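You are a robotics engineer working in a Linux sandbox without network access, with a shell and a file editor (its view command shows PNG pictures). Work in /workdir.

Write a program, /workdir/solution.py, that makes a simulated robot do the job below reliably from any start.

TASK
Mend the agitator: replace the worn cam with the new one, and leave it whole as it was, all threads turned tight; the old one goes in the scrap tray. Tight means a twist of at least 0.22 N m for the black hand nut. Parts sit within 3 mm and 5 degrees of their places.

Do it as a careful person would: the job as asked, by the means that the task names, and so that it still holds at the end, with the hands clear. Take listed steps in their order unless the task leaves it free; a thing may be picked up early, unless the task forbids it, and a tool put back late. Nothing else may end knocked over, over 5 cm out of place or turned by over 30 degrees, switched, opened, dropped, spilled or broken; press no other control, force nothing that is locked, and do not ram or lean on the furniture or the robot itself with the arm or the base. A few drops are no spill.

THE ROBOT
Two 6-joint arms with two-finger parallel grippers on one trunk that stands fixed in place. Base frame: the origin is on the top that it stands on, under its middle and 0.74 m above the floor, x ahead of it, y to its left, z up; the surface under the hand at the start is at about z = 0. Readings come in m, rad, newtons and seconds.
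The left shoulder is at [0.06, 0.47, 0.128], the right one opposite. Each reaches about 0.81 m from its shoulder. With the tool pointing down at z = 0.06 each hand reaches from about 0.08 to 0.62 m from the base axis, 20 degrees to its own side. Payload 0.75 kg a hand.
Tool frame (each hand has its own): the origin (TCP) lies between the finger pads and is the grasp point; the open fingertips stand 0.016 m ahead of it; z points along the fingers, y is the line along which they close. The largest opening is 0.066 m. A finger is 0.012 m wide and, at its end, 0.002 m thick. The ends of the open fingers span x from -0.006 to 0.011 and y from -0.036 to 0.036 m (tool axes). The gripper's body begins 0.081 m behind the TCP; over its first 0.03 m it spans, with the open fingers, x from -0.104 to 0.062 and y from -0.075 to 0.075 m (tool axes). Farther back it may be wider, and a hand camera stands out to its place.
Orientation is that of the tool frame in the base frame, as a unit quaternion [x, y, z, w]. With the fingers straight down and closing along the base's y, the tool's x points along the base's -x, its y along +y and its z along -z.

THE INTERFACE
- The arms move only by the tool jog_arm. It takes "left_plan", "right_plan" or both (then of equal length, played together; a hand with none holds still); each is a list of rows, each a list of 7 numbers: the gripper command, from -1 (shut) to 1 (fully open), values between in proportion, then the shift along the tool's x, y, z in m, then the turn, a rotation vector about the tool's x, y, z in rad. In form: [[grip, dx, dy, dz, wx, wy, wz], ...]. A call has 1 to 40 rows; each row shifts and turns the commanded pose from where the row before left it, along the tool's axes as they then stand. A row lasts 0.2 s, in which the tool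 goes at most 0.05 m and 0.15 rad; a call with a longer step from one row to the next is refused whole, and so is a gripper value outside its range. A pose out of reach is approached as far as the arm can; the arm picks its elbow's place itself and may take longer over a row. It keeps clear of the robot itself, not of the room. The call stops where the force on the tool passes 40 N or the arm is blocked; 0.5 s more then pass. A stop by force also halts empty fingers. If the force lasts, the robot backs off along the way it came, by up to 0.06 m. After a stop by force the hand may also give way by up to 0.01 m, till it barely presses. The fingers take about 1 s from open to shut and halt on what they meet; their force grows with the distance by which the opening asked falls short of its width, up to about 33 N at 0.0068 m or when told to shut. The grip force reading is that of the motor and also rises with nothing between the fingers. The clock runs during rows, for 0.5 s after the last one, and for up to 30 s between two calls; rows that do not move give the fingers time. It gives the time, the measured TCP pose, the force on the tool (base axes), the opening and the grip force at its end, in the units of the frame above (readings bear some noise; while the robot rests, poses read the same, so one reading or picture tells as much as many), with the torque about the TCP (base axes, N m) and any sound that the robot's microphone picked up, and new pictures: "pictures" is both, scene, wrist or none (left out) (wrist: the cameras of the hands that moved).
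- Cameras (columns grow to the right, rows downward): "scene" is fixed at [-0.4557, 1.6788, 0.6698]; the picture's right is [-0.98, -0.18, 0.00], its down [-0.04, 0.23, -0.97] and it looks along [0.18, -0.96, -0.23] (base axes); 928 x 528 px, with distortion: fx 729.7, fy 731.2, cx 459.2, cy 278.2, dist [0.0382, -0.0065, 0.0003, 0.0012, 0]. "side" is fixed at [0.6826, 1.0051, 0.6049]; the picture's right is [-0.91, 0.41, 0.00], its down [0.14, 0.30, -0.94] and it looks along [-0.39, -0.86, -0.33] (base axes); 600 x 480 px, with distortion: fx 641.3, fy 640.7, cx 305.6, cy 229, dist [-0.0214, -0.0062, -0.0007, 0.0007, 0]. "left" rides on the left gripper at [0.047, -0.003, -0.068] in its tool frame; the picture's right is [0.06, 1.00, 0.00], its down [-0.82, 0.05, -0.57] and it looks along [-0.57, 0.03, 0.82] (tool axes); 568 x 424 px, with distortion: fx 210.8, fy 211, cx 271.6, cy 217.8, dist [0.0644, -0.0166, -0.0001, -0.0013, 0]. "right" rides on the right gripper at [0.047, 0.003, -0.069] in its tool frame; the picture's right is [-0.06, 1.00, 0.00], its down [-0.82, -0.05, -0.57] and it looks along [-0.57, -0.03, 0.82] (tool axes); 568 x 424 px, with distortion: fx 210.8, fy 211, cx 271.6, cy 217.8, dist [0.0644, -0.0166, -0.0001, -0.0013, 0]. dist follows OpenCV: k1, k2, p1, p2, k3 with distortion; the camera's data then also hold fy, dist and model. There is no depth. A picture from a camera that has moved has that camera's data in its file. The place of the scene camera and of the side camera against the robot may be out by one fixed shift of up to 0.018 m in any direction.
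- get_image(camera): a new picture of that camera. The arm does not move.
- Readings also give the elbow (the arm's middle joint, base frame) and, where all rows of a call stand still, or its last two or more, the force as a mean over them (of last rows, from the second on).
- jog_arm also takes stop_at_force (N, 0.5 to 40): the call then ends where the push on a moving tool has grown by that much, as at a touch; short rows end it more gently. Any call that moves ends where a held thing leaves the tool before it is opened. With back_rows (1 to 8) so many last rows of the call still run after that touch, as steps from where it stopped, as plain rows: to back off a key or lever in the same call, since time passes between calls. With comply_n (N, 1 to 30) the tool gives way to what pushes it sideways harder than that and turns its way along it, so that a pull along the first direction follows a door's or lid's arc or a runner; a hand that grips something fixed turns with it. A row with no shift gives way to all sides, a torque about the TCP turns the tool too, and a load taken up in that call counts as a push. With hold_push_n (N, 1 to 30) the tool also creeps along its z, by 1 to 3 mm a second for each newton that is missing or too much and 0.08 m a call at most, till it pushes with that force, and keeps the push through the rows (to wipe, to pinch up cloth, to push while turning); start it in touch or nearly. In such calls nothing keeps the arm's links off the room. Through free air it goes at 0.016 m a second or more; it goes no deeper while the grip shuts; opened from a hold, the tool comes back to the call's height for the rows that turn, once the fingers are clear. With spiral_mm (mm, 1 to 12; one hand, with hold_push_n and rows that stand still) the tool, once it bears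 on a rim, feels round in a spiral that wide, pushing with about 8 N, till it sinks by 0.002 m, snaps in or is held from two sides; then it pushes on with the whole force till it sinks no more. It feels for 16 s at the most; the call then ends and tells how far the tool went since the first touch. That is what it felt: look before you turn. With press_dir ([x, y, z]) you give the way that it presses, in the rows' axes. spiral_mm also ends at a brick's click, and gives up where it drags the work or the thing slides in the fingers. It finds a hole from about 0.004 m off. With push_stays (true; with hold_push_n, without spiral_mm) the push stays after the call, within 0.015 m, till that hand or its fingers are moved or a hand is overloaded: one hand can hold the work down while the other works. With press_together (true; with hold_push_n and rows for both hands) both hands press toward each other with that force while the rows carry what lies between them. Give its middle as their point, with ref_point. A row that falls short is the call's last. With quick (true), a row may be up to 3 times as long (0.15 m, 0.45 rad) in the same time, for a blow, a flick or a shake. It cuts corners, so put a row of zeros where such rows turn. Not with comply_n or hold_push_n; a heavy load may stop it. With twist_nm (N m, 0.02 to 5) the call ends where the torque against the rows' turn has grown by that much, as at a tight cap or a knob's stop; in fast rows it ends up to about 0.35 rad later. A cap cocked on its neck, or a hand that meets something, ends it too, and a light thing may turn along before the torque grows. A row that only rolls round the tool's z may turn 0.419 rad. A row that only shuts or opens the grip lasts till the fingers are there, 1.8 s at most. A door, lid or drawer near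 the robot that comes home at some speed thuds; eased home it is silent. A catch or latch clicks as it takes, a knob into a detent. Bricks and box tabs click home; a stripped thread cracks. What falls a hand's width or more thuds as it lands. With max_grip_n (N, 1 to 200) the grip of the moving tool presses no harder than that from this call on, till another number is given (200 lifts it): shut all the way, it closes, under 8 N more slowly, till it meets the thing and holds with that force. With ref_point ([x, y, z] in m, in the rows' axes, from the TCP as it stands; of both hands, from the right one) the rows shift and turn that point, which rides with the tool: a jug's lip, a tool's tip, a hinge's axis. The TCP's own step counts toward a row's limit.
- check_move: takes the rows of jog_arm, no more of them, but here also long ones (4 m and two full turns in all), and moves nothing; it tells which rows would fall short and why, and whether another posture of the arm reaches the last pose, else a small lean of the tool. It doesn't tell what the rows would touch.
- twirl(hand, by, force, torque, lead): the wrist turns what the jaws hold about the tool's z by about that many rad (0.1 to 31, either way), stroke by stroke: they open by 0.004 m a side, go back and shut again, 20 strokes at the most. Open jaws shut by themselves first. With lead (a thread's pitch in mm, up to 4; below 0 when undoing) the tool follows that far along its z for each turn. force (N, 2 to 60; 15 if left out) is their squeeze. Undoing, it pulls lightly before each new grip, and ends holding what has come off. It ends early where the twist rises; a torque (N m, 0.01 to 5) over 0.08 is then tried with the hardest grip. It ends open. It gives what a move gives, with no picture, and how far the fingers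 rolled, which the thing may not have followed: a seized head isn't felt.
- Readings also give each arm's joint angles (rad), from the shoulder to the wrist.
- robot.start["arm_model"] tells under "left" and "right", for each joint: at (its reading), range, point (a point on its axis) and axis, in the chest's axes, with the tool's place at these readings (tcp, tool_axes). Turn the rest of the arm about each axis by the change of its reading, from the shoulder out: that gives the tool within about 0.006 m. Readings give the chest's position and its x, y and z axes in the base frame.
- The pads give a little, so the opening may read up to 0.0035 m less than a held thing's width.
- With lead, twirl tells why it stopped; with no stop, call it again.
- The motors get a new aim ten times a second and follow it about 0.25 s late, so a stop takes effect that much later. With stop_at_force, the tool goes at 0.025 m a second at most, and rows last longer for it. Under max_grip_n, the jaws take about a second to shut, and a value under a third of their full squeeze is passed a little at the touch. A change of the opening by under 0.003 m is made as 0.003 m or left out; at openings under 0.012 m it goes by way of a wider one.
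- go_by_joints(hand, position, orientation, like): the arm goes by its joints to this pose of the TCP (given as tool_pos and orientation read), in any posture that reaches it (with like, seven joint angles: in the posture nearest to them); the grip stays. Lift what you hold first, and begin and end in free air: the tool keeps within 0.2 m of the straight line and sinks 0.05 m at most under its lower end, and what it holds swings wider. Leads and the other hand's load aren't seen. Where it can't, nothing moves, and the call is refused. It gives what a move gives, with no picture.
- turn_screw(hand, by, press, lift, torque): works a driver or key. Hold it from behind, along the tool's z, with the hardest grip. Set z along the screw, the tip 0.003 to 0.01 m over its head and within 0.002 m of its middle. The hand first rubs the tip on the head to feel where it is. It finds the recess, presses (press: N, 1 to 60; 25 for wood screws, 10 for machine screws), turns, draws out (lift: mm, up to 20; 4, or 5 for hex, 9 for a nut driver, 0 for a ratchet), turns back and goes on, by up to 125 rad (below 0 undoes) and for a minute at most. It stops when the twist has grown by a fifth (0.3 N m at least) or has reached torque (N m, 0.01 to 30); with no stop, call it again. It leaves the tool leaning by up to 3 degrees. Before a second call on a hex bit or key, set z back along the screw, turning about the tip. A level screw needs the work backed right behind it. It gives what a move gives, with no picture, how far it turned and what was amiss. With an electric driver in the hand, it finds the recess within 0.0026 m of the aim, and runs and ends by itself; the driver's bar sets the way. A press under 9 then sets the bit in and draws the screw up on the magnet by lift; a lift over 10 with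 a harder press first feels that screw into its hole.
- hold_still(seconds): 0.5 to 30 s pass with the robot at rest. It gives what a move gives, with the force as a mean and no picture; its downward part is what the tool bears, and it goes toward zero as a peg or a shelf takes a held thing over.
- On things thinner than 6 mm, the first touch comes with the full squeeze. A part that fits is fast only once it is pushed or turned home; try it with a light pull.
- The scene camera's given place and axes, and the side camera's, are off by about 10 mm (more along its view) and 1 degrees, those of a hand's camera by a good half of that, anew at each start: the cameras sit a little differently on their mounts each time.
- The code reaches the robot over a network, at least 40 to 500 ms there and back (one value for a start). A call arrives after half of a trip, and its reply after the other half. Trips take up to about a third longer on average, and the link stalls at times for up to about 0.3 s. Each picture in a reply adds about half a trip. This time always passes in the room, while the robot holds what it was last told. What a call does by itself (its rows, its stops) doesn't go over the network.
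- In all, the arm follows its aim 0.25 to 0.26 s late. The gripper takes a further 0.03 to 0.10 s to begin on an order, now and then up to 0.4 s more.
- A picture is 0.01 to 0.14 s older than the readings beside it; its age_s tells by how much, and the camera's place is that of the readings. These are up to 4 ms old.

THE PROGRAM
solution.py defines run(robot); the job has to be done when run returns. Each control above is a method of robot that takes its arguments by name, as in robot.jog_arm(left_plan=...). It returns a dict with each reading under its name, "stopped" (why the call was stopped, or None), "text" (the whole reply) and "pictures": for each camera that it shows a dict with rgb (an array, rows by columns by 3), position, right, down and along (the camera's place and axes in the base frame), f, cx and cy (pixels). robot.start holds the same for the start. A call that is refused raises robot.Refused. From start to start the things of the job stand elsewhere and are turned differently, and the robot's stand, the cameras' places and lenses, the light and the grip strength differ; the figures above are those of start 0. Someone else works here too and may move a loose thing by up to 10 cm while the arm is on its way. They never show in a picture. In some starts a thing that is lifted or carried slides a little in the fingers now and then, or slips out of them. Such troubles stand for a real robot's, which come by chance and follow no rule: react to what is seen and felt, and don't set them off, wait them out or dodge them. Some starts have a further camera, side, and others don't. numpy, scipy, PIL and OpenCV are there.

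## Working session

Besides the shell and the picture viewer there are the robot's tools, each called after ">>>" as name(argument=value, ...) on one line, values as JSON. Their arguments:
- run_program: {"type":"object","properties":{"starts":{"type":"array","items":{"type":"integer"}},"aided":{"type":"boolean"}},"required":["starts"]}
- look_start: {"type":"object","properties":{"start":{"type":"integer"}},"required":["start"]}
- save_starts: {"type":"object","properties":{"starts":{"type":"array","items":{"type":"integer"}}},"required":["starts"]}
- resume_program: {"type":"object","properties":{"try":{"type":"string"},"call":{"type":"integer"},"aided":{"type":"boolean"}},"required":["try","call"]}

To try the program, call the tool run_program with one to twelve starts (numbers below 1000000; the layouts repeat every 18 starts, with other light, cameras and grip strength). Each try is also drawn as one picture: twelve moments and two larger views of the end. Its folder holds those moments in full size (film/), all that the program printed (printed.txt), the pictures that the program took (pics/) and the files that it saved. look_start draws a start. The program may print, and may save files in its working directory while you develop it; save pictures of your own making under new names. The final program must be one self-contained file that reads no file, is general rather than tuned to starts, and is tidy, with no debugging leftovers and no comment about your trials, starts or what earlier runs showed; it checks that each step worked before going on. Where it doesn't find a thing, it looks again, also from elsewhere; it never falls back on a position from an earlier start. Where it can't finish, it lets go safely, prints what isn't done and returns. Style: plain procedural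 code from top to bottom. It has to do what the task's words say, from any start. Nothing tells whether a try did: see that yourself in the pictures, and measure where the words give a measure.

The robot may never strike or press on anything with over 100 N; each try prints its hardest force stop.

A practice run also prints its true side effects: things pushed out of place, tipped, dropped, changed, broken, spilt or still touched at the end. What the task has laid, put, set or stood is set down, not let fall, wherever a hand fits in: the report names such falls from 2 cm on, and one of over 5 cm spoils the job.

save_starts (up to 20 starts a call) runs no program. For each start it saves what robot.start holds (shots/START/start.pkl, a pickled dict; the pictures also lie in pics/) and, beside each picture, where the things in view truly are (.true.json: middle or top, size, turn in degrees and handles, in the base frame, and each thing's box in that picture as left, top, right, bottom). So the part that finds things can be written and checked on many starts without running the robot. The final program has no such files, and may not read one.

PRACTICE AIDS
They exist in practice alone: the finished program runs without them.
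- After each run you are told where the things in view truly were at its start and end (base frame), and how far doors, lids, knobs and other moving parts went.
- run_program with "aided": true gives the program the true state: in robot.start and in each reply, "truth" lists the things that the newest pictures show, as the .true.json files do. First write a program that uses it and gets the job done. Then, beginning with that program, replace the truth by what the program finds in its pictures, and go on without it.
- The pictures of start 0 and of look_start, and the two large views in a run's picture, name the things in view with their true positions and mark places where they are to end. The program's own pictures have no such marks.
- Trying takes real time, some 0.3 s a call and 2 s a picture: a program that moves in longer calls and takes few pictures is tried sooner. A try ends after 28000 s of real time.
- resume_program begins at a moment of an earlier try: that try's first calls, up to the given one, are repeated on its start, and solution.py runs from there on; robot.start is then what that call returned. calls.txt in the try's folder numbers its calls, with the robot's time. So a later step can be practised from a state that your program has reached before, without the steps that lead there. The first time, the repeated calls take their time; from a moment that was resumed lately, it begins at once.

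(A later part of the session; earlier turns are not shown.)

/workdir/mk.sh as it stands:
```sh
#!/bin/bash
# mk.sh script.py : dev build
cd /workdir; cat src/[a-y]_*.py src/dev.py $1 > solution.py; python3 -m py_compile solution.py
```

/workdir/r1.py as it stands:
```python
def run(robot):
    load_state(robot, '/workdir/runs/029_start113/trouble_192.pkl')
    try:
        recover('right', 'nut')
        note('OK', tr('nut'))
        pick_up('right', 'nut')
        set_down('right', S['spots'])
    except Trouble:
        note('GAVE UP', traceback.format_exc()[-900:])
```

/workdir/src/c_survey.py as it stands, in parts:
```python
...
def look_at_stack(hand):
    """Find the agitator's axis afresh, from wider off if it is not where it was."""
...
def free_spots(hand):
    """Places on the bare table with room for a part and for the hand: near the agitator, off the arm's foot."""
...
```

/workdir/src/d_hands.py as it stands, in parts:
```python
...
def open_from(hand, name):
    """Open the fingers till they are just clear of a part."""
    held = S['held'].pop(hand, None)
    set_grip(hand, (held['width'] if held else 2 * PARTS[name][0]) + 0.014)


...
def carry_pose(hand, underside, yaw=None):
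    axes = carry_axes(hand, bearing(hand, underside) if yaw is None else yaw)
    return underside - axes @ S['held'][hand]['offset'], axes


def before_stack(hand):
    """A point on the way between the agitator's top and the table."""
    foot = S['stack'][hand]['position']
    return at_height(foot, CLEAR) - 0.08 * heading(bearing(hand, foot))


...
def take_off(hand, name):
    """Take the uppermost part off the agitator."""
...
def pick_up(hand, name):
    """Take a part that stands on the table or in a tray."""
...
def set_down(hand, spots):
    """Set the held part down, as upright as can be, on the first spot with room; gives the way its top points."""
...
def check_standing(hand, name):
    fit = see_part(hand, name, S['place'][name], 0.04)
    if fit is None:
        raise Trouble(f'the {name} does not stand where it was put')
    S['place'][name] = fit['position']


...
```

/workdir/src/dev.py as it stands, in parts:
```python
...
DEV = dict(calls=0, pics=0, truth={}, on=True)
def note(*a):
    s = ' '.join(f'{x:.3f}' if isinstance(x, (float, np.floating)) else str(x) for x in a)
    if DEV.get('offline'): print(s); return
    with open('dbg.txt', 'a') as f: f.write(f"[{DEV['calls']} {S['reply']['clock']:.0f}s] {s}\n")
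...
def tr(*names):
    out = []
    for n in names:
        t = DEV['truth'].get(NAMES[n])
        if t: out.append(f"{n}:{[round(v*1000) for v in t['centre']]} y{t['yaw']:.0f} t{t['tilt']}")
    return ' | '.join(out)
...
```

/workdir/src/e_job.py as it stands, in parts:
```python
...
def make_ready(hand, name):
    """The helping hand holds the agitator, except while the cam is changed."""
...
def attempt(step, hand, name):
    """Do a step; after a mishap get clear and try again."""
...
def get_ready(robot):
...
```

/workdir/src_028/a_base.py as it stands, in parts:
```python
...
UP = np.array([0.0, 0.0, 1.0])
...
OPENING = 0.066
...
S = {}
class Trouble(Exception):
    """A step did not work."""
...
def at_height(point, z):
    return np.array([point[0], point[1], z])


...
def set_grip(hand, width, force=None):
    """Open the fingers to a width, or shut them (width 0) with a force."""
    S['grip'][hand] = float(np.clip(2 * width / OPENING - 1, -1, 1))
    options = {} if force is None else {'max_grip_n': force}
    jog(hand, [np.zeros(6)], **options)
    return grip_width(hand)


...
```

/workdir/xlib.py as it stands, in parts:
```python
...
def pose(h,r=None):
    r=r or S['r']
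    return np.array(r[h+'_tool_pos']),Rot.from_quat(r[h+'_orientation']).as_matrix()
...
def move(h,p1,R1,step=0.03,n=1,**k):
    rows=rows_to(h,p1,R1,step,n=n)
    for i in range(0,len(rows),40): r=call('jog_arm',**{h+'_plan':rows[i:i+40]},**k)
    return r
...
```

```bash
cd /workdir && cp final_034.py solution.py; cut -c1-260 runs/039_start218/dbg.txt | tail -52
```

```text
[487 678s]    base yaw base:[232, -25, 96] y-128 t0 | auger:[233, -25, 90] y-129 t0 | nut:[233, -26, 189] y178 t1 [-1.3, -0.2, 16.4] [0.8, 9.0, 5.6]
[487 678s]    . get_image L [-1.3, -0.2, 16.4] R [0.8, 9.0, 5.6] -0.030 -0.030 0.031 [222.39 -14.74 205.06] base:[232, -25, 96] y-128 t0 | new cam:[232, -25, 136] y-118 t0 | nut:[233, -26, 189] y178 t1
[487 678s] held nut [-1.45 -0.08 25.06] [ 0.72 -0.28] 0.694 84 [56.28 56.44 55.74]
[487 678s] stack right (array([223.08, -12.6 ,   1.13]), array([-0.07, -0.31]), np.float64(0.61), 146) base:[232, -25, 96] y-128 t0
[487 678s] (np.float64(0.17888151366901986), array([-0., -0., -0.]))
[488 697s]    >> jog_arm {'hold_push_n': 10, 'press_dir': [0.0038795902185893745, 0.00033929918125600347, 0.9999924167991479], 'spiral_mm': 4} ['the right tool went since the first touch: [0.0, -0.0009, -0.0009]']
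[488 697s]    . jog_arm L [-1.2, 1.1, 17.0] R [5.2, 0.9, 14.5] -0.030 0.030 0.031 [222.82 -15.86 191.9 ] base:[233, -26, 96] y-128 t0 | new cam:[232, -26, 136] y-118 t0 | nut:[233, -26, 177] y174 t0
[488 697s] 0.166
[489 698s]    . jog_arm L [-2.1, 1.4, 16.5] R [2.8, -0.7, 4.0] 0.020 0.030 0.047 [215.86 -13.26 184.69] base:[233, -26, 96] y-128 t0 | new cam:[232, -26, 136] y-118 t0 | nut:[233, -26, 177] y174 t0
[489 698s] square up 0.799 [ 6.85 -0.3   0.01] -8.175
[490 699s]    . jog_arm L [-2.6, 2.0, 16.3] R [0.9, -7.8, -4.1] 0.050 0.030 0.047 [214.71 -15.9  187.38] base:[233, -26, 96] y-128 t0 | new cam:[232, -26, 136] y-118 t0 | nut:[233, -26, 177] y171 t0
[490 699s]      creep 176.3 [-3.07 -0.08] lag 9.3 [ 0.94 -0.86] Fz -4.100
[491 700s]    . jog_arm L [-1.0, 0.5, 16.7] R [0.3, -7.6, -5.3] -0.050 0.030 0.047 [215.23 -14.57 197.04] base:[233, -26, 96] y-128 t0 | new cam:[232, -26, 136] y-118 t0 | nut:[233, -26, 177] y171 t0
[491 700s]      creep 185.9 [-1.53 -0.09] lag 0.0 [ 0.69 -0.9 ] Fz -5.300
[492 702s]    . jog_arm L [-1.6, -1.0, 17.7] R [-0.7, -6.2, -3.1] -0.060 0.030 0.046 [203.09  -8.26 212.66] base:[233, -26, 96] y-128 t0 | new cam:[232, -26, 136] y-118 t0 | nut:[233, -26, 177] y171 t0
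[492 702s]      creep 201.5 [  0.34 -13.8 ] lag 0.0 [ 0.05 -0.43] Fz -3.100
[493 703s]    . jog_arm L [-0.6, -0.6, 16.6] R [-2.6, -7.3, -3.9] -0.040 0.020 0.046 [204.51  -9.15 223.46] base:[233, -26, 96] y-128 t0 | new cam:[232, -26, 136] y-118 t0 | nut:[233, -26, 177] y171 t0
[493 703s]      creep 212.3 [  0.22 -12.07] lag 0.0 [-0.34 -0.98] Fz -3.900
[494 704s]    . jog_arm L [-1.3, 0.1, 15.9] R [-2.0, -7.1, -3.7] -0.010 0.020 0.046 [209.01 -10.35 225.48] base:[233, -26, 96] y-128 t0 | new cam:[232, -26, 136] y-118 t0 | nut:[233, -26, 177] y171 t0
[494 704s]      creep 214.4 [ 0.62 -7.21] lag 0.0 [-0.34 -2.22] Fz -3.700
[495 705s]    . jog_arm L [-1.7, 1.5, 17.0] R [-2.1, -5.1, -2.0] -0.080 -0.000 0.046 [209.82 -10.44 225.32] base:[233, -26, 96] y-128 t0 | new cam:[232, -26, 136] y-118 t0 | nut:[233, -26, 177] y171 t0
[496 706s]    . jog_arm L [-1.8, 0.4, 15.7] R [-1.3, -5.7, -2.9] -0.060 -0.000 0.066 [208.91 -10.14 225.38] base:[233, -26, 96] y-128 t0 | new cam:[232, -26, 136] y-118 t0 | nut:[233, -26, 177] y171 t0
[497 707s]    . jog_arm L [-2.6, 1.5, 15.1] R [-2.1, -7.4, -2.6] -0.080 -0.030 0.066 [220.81 -13.98 224.62] base:[233, -26, 96] y-128 t0 | new cam:[232, -26, 136] y-118 t0 | nut:[233, -26, 177] y171 t0
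[497 707s]      settle [2.   0.19 0.5 ] [ 0.18  0.65 -0.06]
[498 709s]    . jog_arm L [0.0, 0.9, 15.9] R [3.0, 8.9, 2.6] -0.050 -0.040 0.066 [222.71  -8.79 218.53] base:[233, -26, 96] y-128 t0 | new cam:[233, -26, 136] y-118 t0 | nut:[233, -26, 177] y171 t0
[498 709s]      settle [ 0.1  -5.    6.59] [ 0.32 -0.96 -0.54]
[499 711s]    . jog_arm L [-0.7, 1.3, 15.8] R [1.6, 8.4, 2.7] -0.060 -0.020 0.066 [222.39 -14.04 224.79] base:[233, -26, 96] y-128 t0 | new cam:[233, -26, 136] y-118 t0 | nut:[233, -26, 177] y171 t0
[499 711s]      settle [0.42 0.25 0.33] [ 0.12 -0.06  0.38]
[500 711s]    . get_image L [-0.7, 1.3, 15.8] R [1.6, 8.4, 2.7] -0.060 -0.020 0.066 [222.39 -14.04 224.79] base:[233, -26, 96] y-128 t0 | new cam:[233, -26, 136] y-118 t0 | nut:[233, -26, 177] y171 t0
[500 711s] stack right (array([223.62, -13.8 ,   1.03]), array([-0.07, -0.31]), np.float64(0.76), 91) base:[233, -26, 96] y-128 t0
[501 713s]    . jog_arm L [-0.3, 1.6, 16.7] R [2.5, 8.4, 2.5] -0.090 -0.030 0.066 [224.57 -15.75 217.58] base:[233, -26, 96] y-128 t0 | new cam:[233, -26, 136] y-118 t0 | nut:[233, -26, 177] y171 t0
[501 713s]      creep 206.6 [-0.36  1.46] lag 0.0 [ 0.22 -0.31] Fz 2.500
[502 714s]    . jog_arm L [-1.4, 0.5, 15.6] R [2.2, 9.0, 2.7] -0.020 -0.030 0.066 [225.51 -15.5  210.43] base:[233, -26, 96] y-128 t0 | new cam:[233, -26, 136] y-118 t0 | nut:[233, -26, 177] y171 t0
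[502 714s]      creep 199.4 [0.17 2.3 ] lag 0.0 [ 0.1  -0.51] Fz 2.700
[503 715s]    . jog_arm L [-1.3, 2.2, 15.9] R [2.3, 8.4, 2.3] -0.030 -0.030 0.066 [223.45 -15.05 204.38] base:[233, -26, 96] y-128 t0 | new cam:[233, -26, 136] y-118 t0 | nut:[233, -26, 177] y171 t0
[503 715s]      creep 193.4 [-0.14  0.11] lag 0.0 [0.12 0.07] Fz 2.300
[504 716s]    . jog_arm L [-0.7, -0.5, 16.3] R [2.2, 8.2, 1.6] -0.020 -0.030 0.066 [223.94 -15.3  196.77] base:[233, -26, 96] y-128 t0 | new cam:[233, -26, 136] y-118 t0 | nut:[233, -26, 177] y171 t0
[504 716s]      creep 185.7 [-0.26  0.65] lag 0.0 [0.12 0.09] Fz 1.600
[505 717s]    . jog_arm L [-1.2, 0.2, 17.0] R [2.6, 7.3, 1.2] -0.010 -0.030 0.066 [224.23 -15.24 194.26] base:[233, -26, 96] y-128 t0 | new cam:[233, -26, 136] y-118 t0 | nut:[233, -26, 177] y171 t0
[505 717s]      creep 183.2 [-0.1  0.9] lag 0.0 [0.06 0.19] Fz 1.200
[506 718s]    . jog_arm L [-1.4, 0.0, 16.6] R [3.0, 7.1, 2.0] 0.040 -0.030 0.048 [224.22 -15.14 193.68] base:[233, -26, 96] y-128 t0 | new cam:[233, -26, 136] y-118 t0 | nut:[233, -26, 177] y171 t0
[507 721s]    . jog_arm L [-1.1, 1.1, 16.0] R [0.8, 4.2, 0.1] -0.050 -2.830 0.048 [223.83 -14.9  193.54] base:[233, -26, 96] y-128 t0 | new cam:[233, -26, 136] y-118 t0 | nut:[233, -26, 177] y171 t0
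[508 722s]    . jog_arm L [-0.6, -0.8, 17.3] R [1.5, 5.4, 0.1] -0.050 -2.840 0.033 [223.22 -14.2  193.71] base:[233, -26, 96] y-128 t0 | new cam:[233, -26, 136] y-118 t0 | nut:[233, -26, 177] y171 t0
[508 722s] shut right [223.22 -14.2  193.71] z [-0.48  0.63] yaw -128.950 F [1.5, 5.4, 0.1] Tz -0.050 w 32.900 32.800 nut:[233, -26, 177] y171 t0 | base:[233, -26, 96] y-128 t0
[509 723s]    . jog_arm L [-0.8, -1.5, 15.7] R [1.6, 10.1, 3.9] -0.100 -2.840 0.033 [223.2  -14.39 193.72] base:[233, -26, 96] y-128 t0 | new cam:[233, -26, 136] y-118 t0 | nut:[233, -26, 177] y171 t0
[510 730s]    . jog_arm L [-1.0, -1.3, 15.6] R [1.5, 6.4, 0.1] 0.090 2.830 0.033 [223.07 -14.32 193.18] base:[233, -26, 96] y-128 t0 | new cam:[233, -26, 136] y-118 t0 | nut:[233, -26, 176] y-154 t0
[511 731s]    . jog_arm L [-1.4, 0.7, 16.7] R [1.3, 4.8, 1.2] 0.070 2.840 0.047 [224.01 -15.36 192.95] base:[233, -26, 96] y-128 t0 | new cam:[233, -26, 136] y-118 t0 | nut:[233, -26, 176] y-155 t0
[512 735s]    . jog_arm L [-1.9, -0.3, 15.6] R [0.1, 1.9, 0.2] 0.000 -2.840 0.047 [224.02 -16.57 193.48] base:[233, -26, 96] y-128 t0 | new cam:[233, -26, 136] y-118 t0 | nut:[233, -26, 176] y-155 t0
[513 736s]    . jog_arm L [-2.3, -0.6, 16.9] R [1.5, 3.5, 1.3] -0.040 -2.840 0.047 [223.42 -15.14 193.31] base:[233, -26, 96] y-128 t0 | new cam:[233, -26, 136] y-118 t0 | nut:[233, -26, 176] y-155 t0
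[514 737s]    . jog_arm L [-0.6, -0.5, 16.4] R [1.6, 3.7, 0.3] -0.060 -2.840 0.033 [223.49 -14.08 193.38] base:[233, -26, 96] y-128 t0 | new cam:[233, -26, 136] y-118 t0 | nut:[233, -26, 176] y-155 t0
[514 737s] shut right [223.49 -14.08 193.38] z [-0.42  1.31] yaw -128.771 F [1.6, 3.7, 0.3] Tz -0.060 w 32.500 33.100 nut:[233, -26, 176] y-155 t0 | base:[233, -26, 96] y-128 t0
[515 743s]    . jog_arm L [-1.1, -1.6, 15.9] R [2.7, 6.3, 2.7] 0.110 2.830 0.033 [223.18 -13.88 192.89] base:[233, -26, 96] y-128 t0 | new cam:[233, -26, 136] y-118 t0 | nut:[233, -26, 175] y-121 t0
```

```bash
cd /workdir && ls runs/029_start113 | grep -v '^p[0-9]' ; sed -i "s/^    try:$/    S['tried'] = []\n    try:/" r1.py && cat r1.py && ./mk.sh r1.py
```

```text
calls.txt
dbg.txt
film.png
printed.txt
solution.py
state_24.pkl
state_67.pkl
trouble_127.pkl
trouble_177.pkl
trouble_192.pkl
trouble_217.pkl
trouble_257.pkl
def run(robot):
    load_state(robot, '/workdir/runs/029_start113/trouble_192.pkl')
    S['tried'] = []
    try:
        recover('right', 'nut')
        note('OK', tr('nut'))
        pick_up('right', 'nut')
        set_down('right', S['spots'])
    except Trouble:
        note('GAVE UP', traceback.format_exc()[-900:])
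```

>>> resume_program(try="029_start113", call=192, aided=true)

```text
refused: try: one of 034_start219, 034_start220, 034_start214, 034_start221, 034_start222, 034_start218, 035_start222, 035_start218, 036_start218, 037_start218, 038_start218, 039_start218
```

```bash
cd /workdir && cp final_034.py solution.py; ls runs/034_start222 runs/035_start222; cat runs/034_start222/printed.txt; cat k2.py; wc -l runs/034_start222/calls.txt; sed -n 24,140p runs/034_start222/calls.txt | cut -c1-150
```

```text
runs/034_start222:
calls.txt
film.png
printed.txt
solution.py

runs/035_start222:
calls.txt
dbg.txt
film.png
p001.fit
p001.pkl
p002.fit
p002.pkl
p003.fit
p003.pkl
p004.fit
p004.pkl
p005.fit
p005.pkl
p006.fit
p006.pkl
p007.fit
p007.pkl
p008.fit
p008.pkl
p009.fit
p009.pkl
p010.fit
p010.pkl
printed.txt
ready_24.pkl
solution.py
Trying again because the cap does not lie well in the fingers.
Trying again because the cap slipped out of the fingers.
The nut is tight, at a twist of 0.60 N m.
Trying again because the cap was not found.
Trying again because the cap was not found.
The agitator is mended, and the worn cam lies in the scrap tray.
def run(robot):
    get_ready(robot)
    save_state('ready')
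    raise SystemError('calibration only')
780 runs/034_start222/calls.txt
24 30.1 s jog_arm
25 33.0 s jog_arm
26 33.1 s get_image
27 34.6 s jog_arm
28 37.6 s go_by_joints
29 38.6 s jog_arm
30 40.6 s jog_arm
31 42.7 s jog_arm
32 44.0 s jog_arm
33 45.3 s jog_arm
34 47.0 s jog_arm
35 49.2 s jog_arm
36 51.3 s jog_arm
37 51.4 s get_image
38 54.3 s jog_arm
39 54.4 s get_image
40 55.3 s jog_arm
41 57.3 s jog_arm
42 59.3 s jog_arm
43 59.4 s get_image
44 60.2 s jog_arm
45 61.0 s jog_arm
46 61.8 s jog_arm
47 62.7 s jog_arm
48 63.5 s jog_arm
49 64.3 s jog_arm
50 65.8 s jog_arm
51 66.6 s jog_arm
52 67.4 s jog_arm
53 68.2 s jog_arm
54 69.0 s jog_arm
55 69.8 s jog_arm
56 71.0 s jog_arm
57 71.0 s get_image
58 74.4 s jog_arm
59 76.0 s jog_arm
60 76.8 s jog_arm
61 77.6 s jog_arm
62 78.4 s jog_arm
63 79.2 s jog_arm
64 82.0 s jog_arm
65 84.8 s jog_arm
66 84.8 s get_image
67 85.1 s get_image
68 86.6 s jog_arm
69 87.6 s jog_arm
70 89.8 s jog_arm
71 93.5 s go_by_joints
72 94.7 s jog_arm
73 94.8 s get_image
74 97.1 s jog_arm
75 97.2 s get_image
76 99.0 s jog_arm
77 99.1 s get_image
78 99.5 s check_move
79 101.3 s jog_arm
80 102.5 s jog_arm
81 105.3 s jog_arm
82 105.4 s get_image
83 106.9 s jog_arm
84 110.0 s go_by_joints
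85 111.0 s jog_arm
86 113.0 s jog_arm
87 115.1 s jog_arm
88 116.3 s jog_arm
89 117.5 s jog_arm
90 119.0 s jog_arm
91 121.2 s jog_arm
92 123.2 s jog_arm
93 123.3 s get_image
94 126.2 s jog_arm
95 126.2 s get_image
96 127.3 s jog_arm
97 129.3 s jog_arm
98 131.3 s jog_arm
99 131.4 s get_image
100 132.3 s jog_arm
101 133.1 s jog_arm
102 133.9 s jog_arm
103 134.7 s jog_arm
104 135.4 s jog_arm
105 136.2 s jog_arm
106 137.2 s jog_arm
107 139.4 s jog_arm
108 140.2 s jog_arm
109 141.2 s jog_arm
110 142.6 s jog_arm
111 145.8 s jog_arm
112 146.8 s jog_arm
113 150.4 s jog_arm
114 151.3 s jog_arm
115 152.1 s jog_arm
116 153.1 s jog_arm
117 156.7 s jog_arm
118 157.7 s jog_arm
119 161.5 s jog_arm
120 163.0 s jog_arm
121 166.6 s jog_arm
122 167.5 s jog_arm
123 171.1 s jog_arm
124 171.9 s jog_arm
125 172.7 s jog_arm
126 173.5 s jog_arm
127 174.7 s jog_arm
128 178.2 s jog_arm
129 179.2 s jog_arm
130 182.8 s jog_arm
131 183.7 s jog_arm
132 184.6 s jog_arm
133 188.2 s jog_arm
134 189.2 s jog_arm
135 192.8 s jog_arm
136 193.6 s jog_arm
137 194.6 s jog_arm
138 198.2 s jog_arm
139 199.2 s jog_arm
140 202.8 s jog_arm
```

```bash
cd /workdir && cat > r4.py <<'EOF'
def lift_again(hand, name):
    if DEV.pop('dropped', None):
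        raise Trouble('dropped')
    S['spots'] = free_spots(hand)
    pick_up(hand, name)
    note('PICKED', name, tr(name))
    set_down(hand, S['spots'])
    check_standing(hand, name)
def drop(hand, name):
    open_from(hand, name)
    set_grip(hand, OPENING)
    DEV['dropped'] = True
    note('DROPPED', name)
def run(robot):
    try:
        get_ready(robot)
        hand = S['worker']
        make_ready(hand, 'cap')
        take_off(hand, 'cap')
        drop(hand, 'cap')
        attempt(lift_again, hand, 'cap')
        note('OK 1', tr('cap', 'base'))
        look_at_stack(hand)
        pick_up(hand, 'cap')
        move(hand, carry_pose(hand, at_height(pose(hand)[0], 0.17)))
        drop(hand, 'cap')
        attempt(lift_again, hand, 'cap')
        note('OK 2', tr('cap', 'base'))
        hand = 'left'
        look_at_stack(hand)
        S['spots'] = free_spots(hand)
        pick_up(hand, 'new cam')
        move(hand, carry_pose(hand, at_height(pose(hand)[0], 0.12)), carry_pose(hand, before_stack(hand)))
        drop(hand, 'new cam')
        attempt(lift_again, hand, 'new cam')
        note('OK 3', tr('new cam', 'base'))
    except Exception:
        note('GAVE UP', traceback.format_exc()[-900:])
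EOF
./mk.sh r4.py
```

```text
(no output)
```

>>> run_program(starts=[150,152,155,157,160,163,165,167], aided=true)

```text
start 150: the program ran to its end; ended at 546 s after 369 calls; force stops 0; side effects: none; picture: runs/040_start150/film.png
truly, at the start (base frame, m): agitator base middle [0.252, 0.007, 0.096], turned -109.0 degrees; agitator auger middle [0.252, 0.007, 0.09], turned -109.0 degrees; new cam middle [0.245, 0.285, 0.016], turned -90.0 degrees; thrust ring middle [0.252, 0.007, 0.153], turned -109.0 degrees; black hand nut middle [0.252, 0.007, 0.169], turned -109.0 degrees; blue softener cap middle [0.252, 0.007, 0.201], turned -109.0 degrees; worn cam middle [0.252, 0.007, 0.136], turned -109.0 degrees; scrap tray top [0.241, -0.277, 0.005], turned -75.0 degrees; agitator leaflet middle [0.494, -0.036, 0.133], turned -90.0 degrees; spares tray middle [0.265, 0.24, 0.007], turned -90.0 degrees; scrap tray middle [0.241, -0.277, 0.015], turned -75.0 degrees
truly, at the end (base frame, m): agitator base middle [0.253, 0.01, 0.096], turned -108.0 degrees; agitator auger middle [0.253, 0.01, 0.09], turned -108.0 degrees; new cam middle [-0.003, 0.256, 0.011], turned 23.0 degrees; thrust ring middle [0.253, 0.01, 0.153], turned -108.0 degrees; black hand nut middle [0.253, 0.01, 0.169], turned -108.0 degrees; blue softener cap middle [0.04, 0.177, 0.02], turned -3.0 degrees; worn cam middle [0.253, 0.011, 0.136], turned -108.0 degrees; scrap tray top [0.241, -0.277, 0.005], turned -75.0 degrees; scrap tray middle [0.241, -0.277, 0.015], turned -75.0 degrees; spares tray middle [0.266, 0.242, 0.007], turned -90.0 degrees
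Trying again because dropped.
Trying again because the cap slipped out of the fingers.
Trying again because dropped.
Trying again because dropped.
Trying again because the fingers met something on their way down.

start 152: the program ran to its end; ended at 484 s after 353 calls; force stops 0; side effects: none; picture: runs/040_start152/film.png
truly, at the start (base frame, m): agitator base middle [0.196, -0.047, 0.096], turned -101.0 degrees; agitator auger middle [0.196, -0.047, 0.09], turned -101.0 degrees; new cam middle [0.245, 0.235, 0.016], turned -90.0 degrees; thrust ring middle [0.196, -0.047, 0.153], turned -101.0 degrees; black hand nut middle [0.196, -0.047, 0.169], turned -101.0 degrees; blue softener cap middle [0.196, -0.047, 0.201], turned -101.0 degrees; worn cam middle [0.196, -0.047, 0.136], turned -101.0 degrees; scrap tray top [0.26, -0.335, 0.005], turned -83.0 degrees; agitator leaflet middle [0.489, -0.09, 0.133], turned -92.0 degrees; scrap tray middle [0.26, -0.335, 0.015], turned -83.0 degrees; spares tray middle [0.265, 0.19, 0.007], turned -90.0 degrees
truly, at the end (base frame, m): agitator base middle [0.197, -0.051, 0.096], turned -102.0 degrees; agitator auger middle [0.197, -0.051, 0.09], turned -102.0 degrees; new cam middle [0.029, 0.177, 0.011], turned 123.0 degrees; thrust ring middle [0.197, -0.051, 0.153], turned -102.0 degrees; black hand nut middle [0.197, -0.051, 0.169], turned -102.0 degrees; blue softener cap middle [0.188, -0.21, 0.02], turned 36.0 degrees; worn cam middle [0.197, -0.051, 0.136], turned -102.0 degrees; scrap tray top [0.26, -0.335, 0.005], turned -83.0 degrees; scrap tray middle [0.26, -0.335, 0.015], turned -83.0 degrees; spares tray middle [0.265, 0.19, 0.007], turned -90.0 degrees; agitator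 leaflet middle [0.489, -0.09, 0.133], turned -92.0 degrees
Trying again because dropped.
Trying again because dropped.
Trying again because dropped.

start 155: the program ran to its end; ended at 665 s after 489 calls; force stops 0; side effects: none; picture: runs/040_start155/film.png
truly, at the start (base frame, m): agitator base middle [0.204, -0.049, 0.096], turned -84.0 degrees; agitator auger middle [0.204, -0.049, 0.09], turned -84.0 degrees; new cam middle [0.195, 0.285, 0.016], turned -90.0 degrees; thrust ring middle [0.204, -0.049, 0.153], turned -84.0 degrees; black hand nut middle [0.204, -0.049, 0.169], turned -84.0 degrees; blue softener cap middle [0.204, -0.049, 0.201], turned -84.0 degrees; worn cam middle [0.204, -0.049, 0.136], turned -84.0 degrees; scrap tray top [0.215, -0.27, 0.005], turned -76.0 degrees; agitator leaflet middle [0.415, -0.05, 0.133], turned -90.0 degrees; scrap tray middle [0.215, -0.27, 0.015], turned -76.0 degrees; spares tray middle [0.215, 0.24, 0.007], turned -90.0 degrees
truly, at the end (base frame, m): agitator base middle [0.205, -0.054, 0.096], turned -83.0 degrees; agitator auger middle [0.205, -0.054, 0.09], turned -83.0 degrees; new cam middle [0.019, 0.171, 0.011], turned 35.0 degrees; thrust ring middle [0.205, -0.054, 0.153], turned -83.0 degrees; black hand nut middle [0.205, -0.054, 0.169], turned -83.0 degrees; blue softener cap middle [0.09, -0.283, 0.02], turned -24.0 degrees; worn cam middle [0.205, -0.054, 0.136], turned -83.0 degrees; scrap tray top [0.215, -0.275, 0.005], turned -74.0 degrees; scrap tray middle [0.215, -0.275, 0.015], turned -74.0 degrees; spares tray middle [0.215, 0.24, 0.007], turned -90.0 degrees; agitator leaflet middle [0.415, -0.05, 0.133], turned -90.0 degrees
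Trying again because dropped.
Trying again because the cap slipped out of the fingers.
Trying again because the cap slipped out of the fingers.
Trying again because dropped.
Trying again because dropped.

start 157: the program ran to its end; ended at 742 s after 602 calls; force stops 0; side effects: none; picture: runs/040_start157/film.png
truly, at the start (base frame, m): agitator base middle [0.26, 0.025, 0.096], turned -89.0 degrees; agitator auger middle [0.26, 0.025, 0.09], turned -89.0 degrees; new cam middle [0.245, 0.335, 0.016], turned -90.0 degrees; thrust ring middle [0.26, 0.025, 0.153], turned -89.0 degrees; black hand nut middle [0.26, 0.025, 0.169], turned -89.0 degrees; blue softener cap middle [0.26, 0.025, 0.201], turned -89.0 degrees; worn cam middle [0.26, 0.025, 0.136], turned -89.0 degrees; scrap tray top [0.245, -0.17, 0.005], turned -110.0 degrees; agitator leaflet middle [0.485, 0.007, 0.133], turned -88.0 degrees; scrap tray middle [0.245, -0.17, 0.015], turned -110.0 degrees; spares tray middle [0.265, 0.29, 0.007], turned -90.0 degrees
truly, at the end (base frame, m): agitator base middle [0.261, 0.031, 0.096], turned -87.0 degrees; agitator auger middle [0.261, 0.031, 0.09], turned -87.0 degrees; new cam middle [0.087, 0.335, 0.021], turned -116.0 degrees; thrust ring middle [0.261, 0.031, 0.153], turned -87.0 degrees; black hand nut middle [0.261, 0.031, 0.169], turned -87.0 degrees; blue softener cap middle [0.129, 0.12, 0.02], turned 72.0 degrees; worn cam middle [0.261, 0.031, 0.136], turned -87.0 degrees; scrap tray top [0.245, -0.17, 0.005], turned -110.0 degrees; scrap tray middle [0.245, -0.17, 0.015], turned -110.0 degrees; spares tray middle [0.265, 0.291, 0.007], turned -90.0 degrees
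Trying again because dropped.
Trying again because the fingers did not close on the cap.
Trying again because dropped.
Trying again because dropped.
Trying again because there is no room for the hand at the new cam.
Trying again because there is no room for the hand at the new cam.
Trying again because there is no room for the hand at the new cam.
Trying again because there is no room for the hand at the new cam.
Trying again because there is no room for the hand at the new cam.
Trying again because there is no room for the hand at the new cam.

start 160: the program ran to its end; ended at 521 s after 449 calls; force stops 0; side effects: none; picture: runs/040_start160/film.png
truly, at the start (base frame, m): agitator base middle [0.207, 0.004, 0.096], turned -108.0 degrees; agitator auger middle [0.207, 0.004, 0.09], turned -108.0 degrees; new cam middle [0.195, 0.285, 0.016], turned -90.0 degrees; thrust ring middle [0.207, 0.004, 0.153], turned -108.0 degrees; black hand nut middle [0.207, 0.004, 0.169], turned -108.0 degrees; blue softener cap middle [0.207, 0.004, 0.201], turned -108.0 degrees; worn cam middle [0.207, 0.004, 0.136], turned -108.0 degrees; scrap tray top [0.191, -0.283, 0.005], turned -77.0 degrees; agitator leaflet middle [0.442, -0.02, 0.133], turned -90.0 degrees; spares tray middle [0.215, 0.24, 0.007], turned -90.0 degrees; scrap tray middle [0.191, -0.283, 0.015], turned -77.0 degrees
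truly, at the end (base frame, m): agitator base middle [0.208, 0.007, 0.096], turned -107.0 degrees; agitator auger middle [0.208, 0.007, 0.09], turned -107.0 degrees; new cam middle [-0.014, 0.18, 0.011], turned 127.0 degrees; thrust ring middle [0.208, 0.007, 0.153], turned -107.0 degrees; black hand nut middle [0.208, 0.007, 0.169], turned -107.0 degrees; blue softener cap middle [0.074, 0.168, 0.02], turned -122.0 degrees; worn cam middle [0.208, 0.007, 0.136], turned -107.0 degrees; scrap tray top [0.191, -0.283, 0.005], turned -77.0 degrees; scrap tray middle [0.191, -0.283, 0.015], turned -77.0 degrees; spares tray middle [0.215, 0.241, 0.007], turned -90.0 degrees
Trying again because dropped.
Trying again because dropped.
Trying again because the cap slipped out of the fingers.
Trying again because dropped.

start 163: the program ran to its end; ended at 482 s after 399 calls; force stops 0; side effects: none; picture: runs/040_start163/film.png
truly, at the start (base frame, m): agitator base middle [0.243, 0.013, 0.096], turned -105.0 degrees; agitator auger middle [0.243, 0.013, 0.09], turned -105.0 degrees; new cam middle [0.295, 0.285, 0.016], turned -90.0 degrees; thrust ring middle [0.243, 0.013, 0.153], turned -105.0 degrees; black hand nut middle [0.243, 0.013, 0.169], turned -105.0 degrees; blue softener cap middle [0.243, 0.013, 0.201], turned -105.0 degrees; worn cam middle [0.243, 0.013, 0.136], turned -105.0 degrees; scrap tray top [0.286, -0.235, 0.005], turned -90.0 degrees; spares tray middle [0.315, 0.24, 0.007], turned -90.0 degrees; scrap tray middle [0.286, -0.235, 0.015], turned -90.0 degrees; agitator leaflet middle [0.541, -0.028, 0.133], turned -91.0 degrees
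truly, at the end (base frame, m): agitator base middle [0.245, 0.016, 0.096], turned -105.0 degrees; agitator auger middle [0.245, 0.016, 0.09], turned -105.0 degrees; new cam middle [0.079, 0.221, 0.011], turned -31.0 degrees; thrust ring middle [0.245, 0.016, 0.153], turned -105.0 degrees; black hand nut middle [0.245, 0.016, 0.169], turned -105.0 degrees; blue softener cap middle [0.162, 0.248, 0.02], turned 95.0 degrees; worn cam middle [0.245, 0.016, 0.136], turned -105.0 degrees; scrap tray top [0.286, -0.235, 0.005], turned -90.0 degrees; scrap tray middle [0.286, -0.235, 0.015], turned -90.0 degrees; spares tray middle [0.315, 0.24, 0.007], turned -90.0 degrees
Trying again because dropped.
Trying again because dropped.
Trying again because dropped.

start 165: the program ran to its end; ended at 354 s after 284 calls; force stops 0; side effects: none; picture: runs/040_start165/film.png
truly, at the start (base frame, m): agitator base middle [0.257, -0.001, 0.096], turned -78.0 degrees; agitator auger middle [0.257, -0.001, 0.09], turned -78.0 degrees; new cam middle [0.295, 0.285, 0.016], turned -90.0 degrees; thrust ring middle [0.257, -0.001, 0.153], turned -78.0 degrees; black hand nut middle [0.257, -0.001, 0.169], turned -78.0 degrees; blue softener cap middle [0.257, -0.001, 0.201], turned -78.0 degrees; worn cam middle [0.257, -0.001, 0.136], turned -78.0 degrees; scrap tray top [0.311, -0.236, 0.005], turned -82.0 degrees; scrap tray middle [0.311, -0.236, 0.015], turned -82.0 degrees; spares tray middle [0.315, 0.24, 0.007], turned -90.0 degrees; agitator leaflet middle [0.543, -0.047, 0.133], turned -91.0 degrees
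truly, at the end (base frame, m): agitator base middle [0.259, -0.004, 0.096], turned -77.0 degrees; agitator auger middle [0.259, -0.004, 0.09], turned -77.0 degrees; new cam middle [0.17, 0.195, 0.011], turned 61.0 degrees; thrust ring middle [0.259, -0.004, 0.153], turned -77.0 degrees; black hand nut middle [0.259, -0.004, 0.169], turned -77.0 degrees; blue softener cap middle [0.196, -0.235, 0.02], turned -97.0 degrees; worn cam middle [0.259, -0.004, 0.136], turned -77.0 degrees; scrap tray top [0.313, -0.24, 0.005], turned -81.0 degrees; scrap tray middle [0.313, -0.24, 0.015], turned -81.0 degrees; spares tray middle [0.315, 0.24, 0.007], turned -90.0 degrees
Trying again because dropped.
Trying again because dropped.
Trying again because dropped.

start 167: the program ran to its end; ended at 520 s after 434 calls; force stops 0; side effects: none; picture: runs/040_start167/film.png
truly, at the start (base frame, m): agitator base middle [0.18, -0.115, 0.096], turned -80.0 degrees; agitator auger middle [0.18, -0.115, 0.09], turned -80.0 degrees; new cam middle [0.245, 0.235, 0.016], turned -90.0 degrees; thrust ring middle [0.18, -0.115, 0.153], turned -80.0 degrees; black hand nut middle [0.18, -0.115, 0.169], turned -80.0 degrees; blue softener cap middle [0.18, -0.115, 0.201], turned -80.0 degrees; worn cam middle [0.18, -0.115, 0.136], turned -80.0 degrees; scrap tray top [0.263, -0.328, 0.005], turned -93.0 degrees; scrap tray middle [0.263, -0.328, 0.015], turned -93.0 degrees; spares tray middle [0.265, 0.19, 0.007], turned -90.0 degrees; agitator leaflet middle [0.479, -0.036, 0.133], turned -95.0 degrees
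truly, at the end (base frame, m): agitator base middle [0.18, -0.118, 0.096], turned -80.0 degrees; agitator auger middle [0.18, -0.118, 0.09], turned -80.0 degrees; new cam middle [0.126, 0.124, 0.011], turned -160.0 degrees; thrust ring middle [0.18, -0.118, 0.153], turned -80.0 degrees; black hand nut middle [0.18, -0.118, 0.169], turned -80.0 degrees; blue softener cap middle [0.058, -0.226, 0.02], turned 90.0 degrees; worn cam middle [0.18, -0.118, 0.136], turned -80.0 degrees; scrap tray top [0.266, -0.329, 0.005], turned -92.0 degrees; scrap tray middle [0.266, -0.329, 0.015], turned -92.0 degrees; spares tray middle [0.265, 0.19, 0.007], turned -90.0 degrees
Trying again because dropped.
Trying again because dropped.
Trying again because dropped.
```

```bash
cd /workdir && cp final_034.py solution.py; for d in runs/040_start*; do echo "== $d"; grep -E "TROUBLE|WARNING|GAVE|OK [123]|PICKED" $d/dbg.txt | grep -v dropped | cut -c1-170; done
```

```text
== runs/040_start150
[99 154s] TROUBLE lift_again left cap the cap slipped out of the fingers
[148 218s] PICKED cap cap:[76, 88, 78] y24 t2
[157 234s] OK 1 cap:[123, 160, 20] y34 t0 | base:[253, 11, 96] y-108 t0
[218 317s] PICKED cap cap:[124, 177, 81] y14 t2
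[227 333s] OK 2 cap:[40, 177, 20] y-3 t0 | base:[253, 11, 96] y-108 t0
[279 412s] TROUBLE lift_again left new cam the fingers met something on their way down
[360 529s] PICKED new cam new cam:[120, 220, 73] y80 t2
[369 546s] OK 3 new cam:[-3, 256, 11] y23 t0 | base:[253, 10, 96] y-108 t0
== runs/040_start152
[138 191s] PICKED cap cap:[159, -207, 81] y41 t1
[147 205s] OK 1 cap:[79, -165, 20] y57 t0 | base:[197, -51, 96] y-102 t0
[212 283s] PICKED cap cap:[51, -212, 80] y64 t1
[221 297s] OK 2 cap:[188, -210, 20] y36 t0 | base:[197, -51, 96] y-102 t0
[344 469s] PICKED new cam new cam:[105, 151, 72] y162 t1
[353 484s] OK 3 new cam:[29, 177, 11] y123 t0 | base:[197, -51, 96] y-102 t0
== runs/040_start155
[161 233s] TROUBLE lift_again right cap the cap slipped out of the fingers
[290 414s] TROUBLE lift_again right cap the cap slipped out of the fingers
[338 468s] PICKED cap cap:[95, -185, 82] y-26 t2
[347 483s] OK 1 cap:[11, -178, 20] y-9 t0 | base:[205, -54, 96] y-83 t0
[410 557s] PICKED cap cap:[22, -231, 84] y-6 t1
[419 571s] OK 2 cap:[90, -283, 20] y-24 t0 | base:[205, -54, 96] y-83 t0
[480 650s] PICKED new cam new cam:[86, 230, 75] y13 t1
[489 665s] OK 3 new cam:[19, 171, 11] y35 t0 | base:[205, -54, 96] y-83 t0
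== runs/040_start157
[123 193s] TROUBLE lift_again left cap the fingers did not close on the cap
[241 365s] PICKED cap cap:[127, 124, 78] y60 t2
[250 381s] OK 1 cap:[126, 204, 20] y64 t0 | base:[261, 31, 96] y-87 t0
[314 464s] PICKED cap cap:[86, 254, 83] y66 t2
[323 480s] OK 2 cap:[132, 122, 20] y70 t0 | base:[261, 31, 96] y-87 t0
[392 554s] TROUBLE lift_again left new cam there is no room for the hand at the new cam
[427 584s] TROUBLE lift_again left new cam there is no room for the hand at the new cam
[462 614s] TROUBLE lift_again left new cam there is no room for the hand at the new cam
[497 644s] TROUBLE lift_again left new cam there is no room for the hand at the new cam
[532 674s] TROUBLE lift_again left new cam there is no room for the hand at the new cam
[567 704s] TROUBLE lift_again left new cam there is no room for the hand at the new cam
[602 733s] TROUBLE lift_again left new cam there is no room for the hand at the new cam
[602 733s] GAVE UP Traceback (most recent call last):
== runs/040_start160
[191 238s] PICKED cap cap:[73, 173, 82] y167 t2
[200 251s] OK 1 cap:[-14, 183, 20] y150 t0 | base:[208, 7, 96] y-107 t0
[261 312s] PICKED cap cap:[7, 214, 82] y-178 t1
[263 314s] TROUBLE lift_again left cap the cap slipped out of the fingers
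[313 363s] PICKED cap cap:[65, 282, 83] y-122 t1
[322 375s] OK 2 cap:[74, 168, 20] y-122 t0 | base:[208, 7, 96] y-107 t0
[440 508s] PICKED new cam new cam:[75, 258, 62] y154 t8
[449 521s] OK 3 new cam:[-14, 180, 11] y127 t0 | base:[208, 7, 96] y-107 t0
== runs/040_start163
[131 163s] PICKED cap cap:[106, 155, 81] y34 t2
[140 176s] OK 1 cap:[175, 221, 20] y49 t0 | base:[245, 16, 96] y-105 t0
[294 359s] PICKED cap cap:[106, 155, 80] y69 t2
[303 371s] OK 2 cap:[174, 222, 20] y85 t0 | base:[245, 16, 96] y-105 t0
[390 469s] PICKED new cam new cam:[107, 155, 71] y-44 t2
[399 482s] OK 3 new cam:[79, 221, 11] y-31 t0 | base:[245, 16, 96] y-105 t0
== runs/040_start165
[99 129s] PICKED cap cap:[237, -128, 79] y-95 t2
[108 143s] OK 1 cap:[115, -136, 20] y-78 t0 | base:[259, -4, 96] y-77 t0
[170 211s] PICKED cap cap:[127, -182, 82] y-80 t1
[179 224s] OK 2 cap:[196, -235, 20] y-97 t0 | base:[259, -4, 96] y-77 t0
[275 341s] PICKED new cam new cam:[140, 122, 71] y54 t1
[284 354s] OK 3 new cam:[170, 195, 11] y61 t0 | base:[259, -4, 96] y-77 t0
== runs/040_start167
[225 220s] PICKED cap cap:[63, -232, 82] y89 t2
[234 235s] OK 1 cap:[144, -274, 20] y66 t0 | base:[180, -118, 96] y-80 t0
[296 309s] PICKED cap cap:[141, -286, 84] y66 t1
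[305 324s] OK 2 cap:[58, -226, 20] y90 t0 | base:[180, -118, 96] y-80 t0
[425 503s] PICKED new cam new cam:[127, 229, 76] y-105 t1
[434 520s] OK 3 new cam:[126, 124, 11] y-160 t0 | base:[180, -118, 96] y-80 t0
```

```bash
cd /workdir; grep -vE "creep|settle|set down|base yaw" runs/040_start155/dbg.txt | sed -n '14,75p' | cut -c1-210
```

```text
[19 25s] arm right [-0.   -0.4   0.53 -1.79  1.19 -0.75] [-0.   -0.01] -2.554 0.033 at [203.89 -54.66] worst 0.181
[21 27s] mount right [-8.16  2.54  7.94] [-0.12 -0.01  0.32] 0.095 94.600
[21 27s] arm right [ 0.   -0.02  0.11 -1.84  0.96 -1.01] [ 0.01 -0.03] -1.654 -0.082 at [203.99 -51.92] worst 0.194
[23 29s] mount right [-8.16  2.56  7.95] [-0.11 -0.01  0.32] 0.088 95.000
[23 29s] arm right [ 0.   -0.01  0.34 -1.82  0.87 -0.83] [ 0.   -0.02] -2.723 -0.063 at [204.11 -53.05] worst 0.258
[34 52s] hold left [204.45 -42.06 105.18] z [ 15.46 -54.93] yaw -74.316 F [-2.1, 4.8, 2.2] Tz -0.030 w 47.200 32.800 
[35 54s] pressed left [205.37 -44.19 104.93] z [ 15.51 -55.12] yaw -74.295 F [-2.1, 7.3, 15.3] Tz -0.050 w 47.200 32.200 
[37 56s] spots [[  91. -167.    0.]
 [  22. -179.    0.]
 [  79. -236.    0.]]
[43 65s] stack right (array([205.58, -56.27,   1.04]), array([-0.07, -0.11]), np.float64(0.9), 206) base:[205, -52, 96] y-83 t0
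[51 74s] shut right [205.26 -56.76 207.85] z [0.02 0.06] yaw 70.936 F [0.6, 4.2, 0.0] Tz -0.010 w 54.400 32.600 cap:[205, -52, 201] y-83 t0 | base:[205, -52, 96] y-83 t0
[54 77s]    >> jog_arm {} ['heard: pop']
[59 81s] held cap [-1.14 -0.59 26.12] [2.25 0.7 ] 0.667 72 [34.65 54.11 68.34]
[60 83s]    >> jog_arm {} ['heard: thud']
[61 84s] DROPPED cap
[61 84s] TROUBLE lift_again right cap dropped
[71 97s] eased left [205.37 -47.59 104.34] z [ 15.34 -55.08] yaw -74.445 F [-1.3, 2.4, 3.1] Tz -0.180 w 47.000 32.500 
[72 98s] opened left [206.8  -47.04 100.91] z [ 15.78 -54.87] yaw -73.960 F [-0.1, 0.7, 2.0] Tz -0.040 w 66.000 0.100 base:[205, -54, 96] y-83 t0 | scrap:[215, -275, 15] y-74 t0
[76 107s] see cap (array([ 162.11, -187.83,   24.27]), array([ 0.34, -0.94, -0.04]), np.float64(1.0), 88, array([127.56, 175.18, 209.17], dtype=float32)) cap:[164, -184, 27] y-159 t90
[78 109s] see cap (array([ 163.83, -188.07,   24.14]), array([ 0.35, -0.94, -0.01]), np.float64(0.95), 84, array([124.19, 171.88, 204.01], dtype=float32)) cap:[164, -184, 27] y-159 t90
[80 112s] spots [[  76. -164.    0.]
 [  79. -236.    0.]
 [   7. -182.    0.]]
[81 112s]    >> check_move {} ['right hand would fall short: row 1 (row 1: joint 5 at its end (1 is at the shoulder); short by 0.01 m and 0.052 rad; another posture of the arm reaches the last pose)']
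[82 112s] take fallen [-139.11  -35.  ] (np.float64(0.28286747027435233), (np.float64(0.3532050954639264), np.float64(-0.9355195578478483), np.float64(-0.007022636434065002)))
[87 124s] see cap (array([ 162.56, -190.01,   26.83]), array([ 0.35, -0.94, -0.01]), np.float64(0.99), 77, array([113.14, 156.13, 186.18], dtype=float32)) cap:[164, -184, 27] y-159 t90
[96 135s] shut right [ 164.71 -195.06   34.69] z [-12.3   30.24] yaw -69.040 F [2.0, -0.1, 1.5] Tz 0.080 w 54.800 33.100 cap:[164, -184, 27] y-159 t90 | base:[205, -54, 96] y-83 t0
[98 141s] leave cap [-60.  50.] [0.09 0.04 1.  ]
[101 149s]    >> jog_arm {'stop_at_force': 4} ["stopped in row 7 (right hand): the force on the tool changed by as much as was asked; the commanded pose now lies on the row's line, as far along as the tool got"
[107 157s]    cap tell 3.292 1.124
[107 157s] see cap (array([  77.22, -162.62,   18.3 ]), array([ 0.  ,  0.01, -1.  ]), np.float64(0.76), 82, array([138.52, 189.43, 226.45], dtype=float32)) cap:[78, -159, 22] y-57 t177
[109 159s]    cap tell 2.391 0.021
[109 159s] see cap (array([  77.3 , -162.36,   18.58]), array([-0.,  0., -1.]), np.float64(0.76), 82, array([148.3 , 200.21, 237.39], dtype=float32)) cap:[78, -159, 22] y-57 t177
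[111 161s] spots [[  79. -248.    0.]
 [  -8. -182.    0.]
 [   7. -251.    0.]]
[112 161s]    >> check_move {} ['right hand would fall short: row 1 (row 1: joint 5 at its end (1 is at the shoulder); short by 0.025 m and 0.157 rad; another posture of the arm reaches the last pose)']
[113 161s] take fallen [ 75. -35.] (np.float64(1.8295412218699942), (np.float64(-6.280563547623964e-05), np.float64(0.00306861993973371), np.float64(-0.9999952898024658)))
[118 171s]    cap tell 4.525 4.174
[118 171s] see cap (array([  76.13, -162.13,   21.  ]), array([ 0.01,  0.  , -1.  ]), np.float64(0.86), 79, array([104.26, 145.59, 171.92], dtype=float32)) cap:[78, -159, 22] y-57 t177
[127 181s] shut right [  71.37 -160.31   30.03] z [ 31.19 -10.52] yaw 161.617 F [-1.4, 0.9, 4.5] Tz -0.020 w 52.600 33.200 cap:[78, -159, 20] y-57 t180 | base:[205, -54, 96] y-83 t0
[129 186s]    >> check_move {} ["right hand would fall short: row 2 (row 2: the arm would meet the robot's body; short by 0.027 m and 0.0 rad; no clear posture reaches the last pose from here; it does with the 
[130 186s] leave cap [45. 50.] [-0.64  0.77 -0.09]
[133 194s]    >> jog_arm {'stop_at_force': 4} ["stopped in row 8 (right hand): the force on the tool changed by as much as was asked; the commanded pose now lies on the row's line, as far along as the tool got"
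[139 203s] see cap (array([  84.51, -242.89,   25.63]), array([ 0.67, -0.74, -0.06]), np.float64(0.95), 84, array([135.43, 188.07, 224.42], dtype=float32)) cap:[86, -240, 27] y-137 t90
[141 205s] see cap (array([  85.38, -242.99,   24.56]), array([ 0.67, -0.75, -0.  ]), np.float64(0.88), 77, array([124.2 , 169.62, 201.68], dtype=float32)) cap:[86, -240, 27] y-137 t90
[143 207s] spots [[  19. -179.    0.]
 [  -8. -245.    0.]
 [ -29. -314.    0.]]
[144 207s] take fallen [ 48.14 -35.  ] (np.float64(0.2500392260643638), (np.float64(-0.6662869161126322), np.float64(0.7456851739663067), np.float64(0.003920043871807668)))
[149 216s] see cap (array([  84.07, -242.6 ,   27.49]), array([-0.67,  0.74,  0.  ]), np.float64(0.99), 77, array([ 97.88, 136.53, 160.63], dtype=float32)) cap:[86, -240, 27] y-137 t90
[158 226s] shut right [  80.3  -238.58   36.04] z [ 21.42 -25.06] yaw 131.698 F [-1.1, 3.3, 4.6] Tz -0.060 w 55.100 32.800 cap:[86, -240, 27] y-138 t90 | base:[205, -54, 96] y-83 t0
[160 230s] leave cap [-60.  50.] [0.06 0.05 1.  ]
[161 233s]    >> jog_arm {} ['heard: thud', 'stopped in row 11 (right hand): the held thing left the tool; the commanded pose is now the measured one']
[161 233s] TROUBLE lift_again right cap the cap slipped out of the fingers
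[175 253s] see cap (array([  67.28, -143.84,   24.41]), array([-0.8, -0.6,  0. ]), np.float64(1.0), 88, array([120.39, 164.13, 195.28], dtype=float32)) cap:[67, -141, 27] y128 t90
[177 255s] see cap (array([  66.79, -144.24,   24.51]), array([-0.79, -0.61,  0.01]), np.float64(0.99), 87, array([144.81, 201.36, 240.27], dtype=float32)) cap:[67, -141, 27] y128 t90
[179 257s] spots [[  79. -230.    0.]
 [  10. -206.    0.]
 [ -29. -266.    0.]]
[180 257s] take fallen [128.63 -35.  ] (np.float64(0.24486736320995917), (np.float64(-0.7937833217882726), np.float64(-0.6081744680274703), np.float64(0.005643978231625656)))
```

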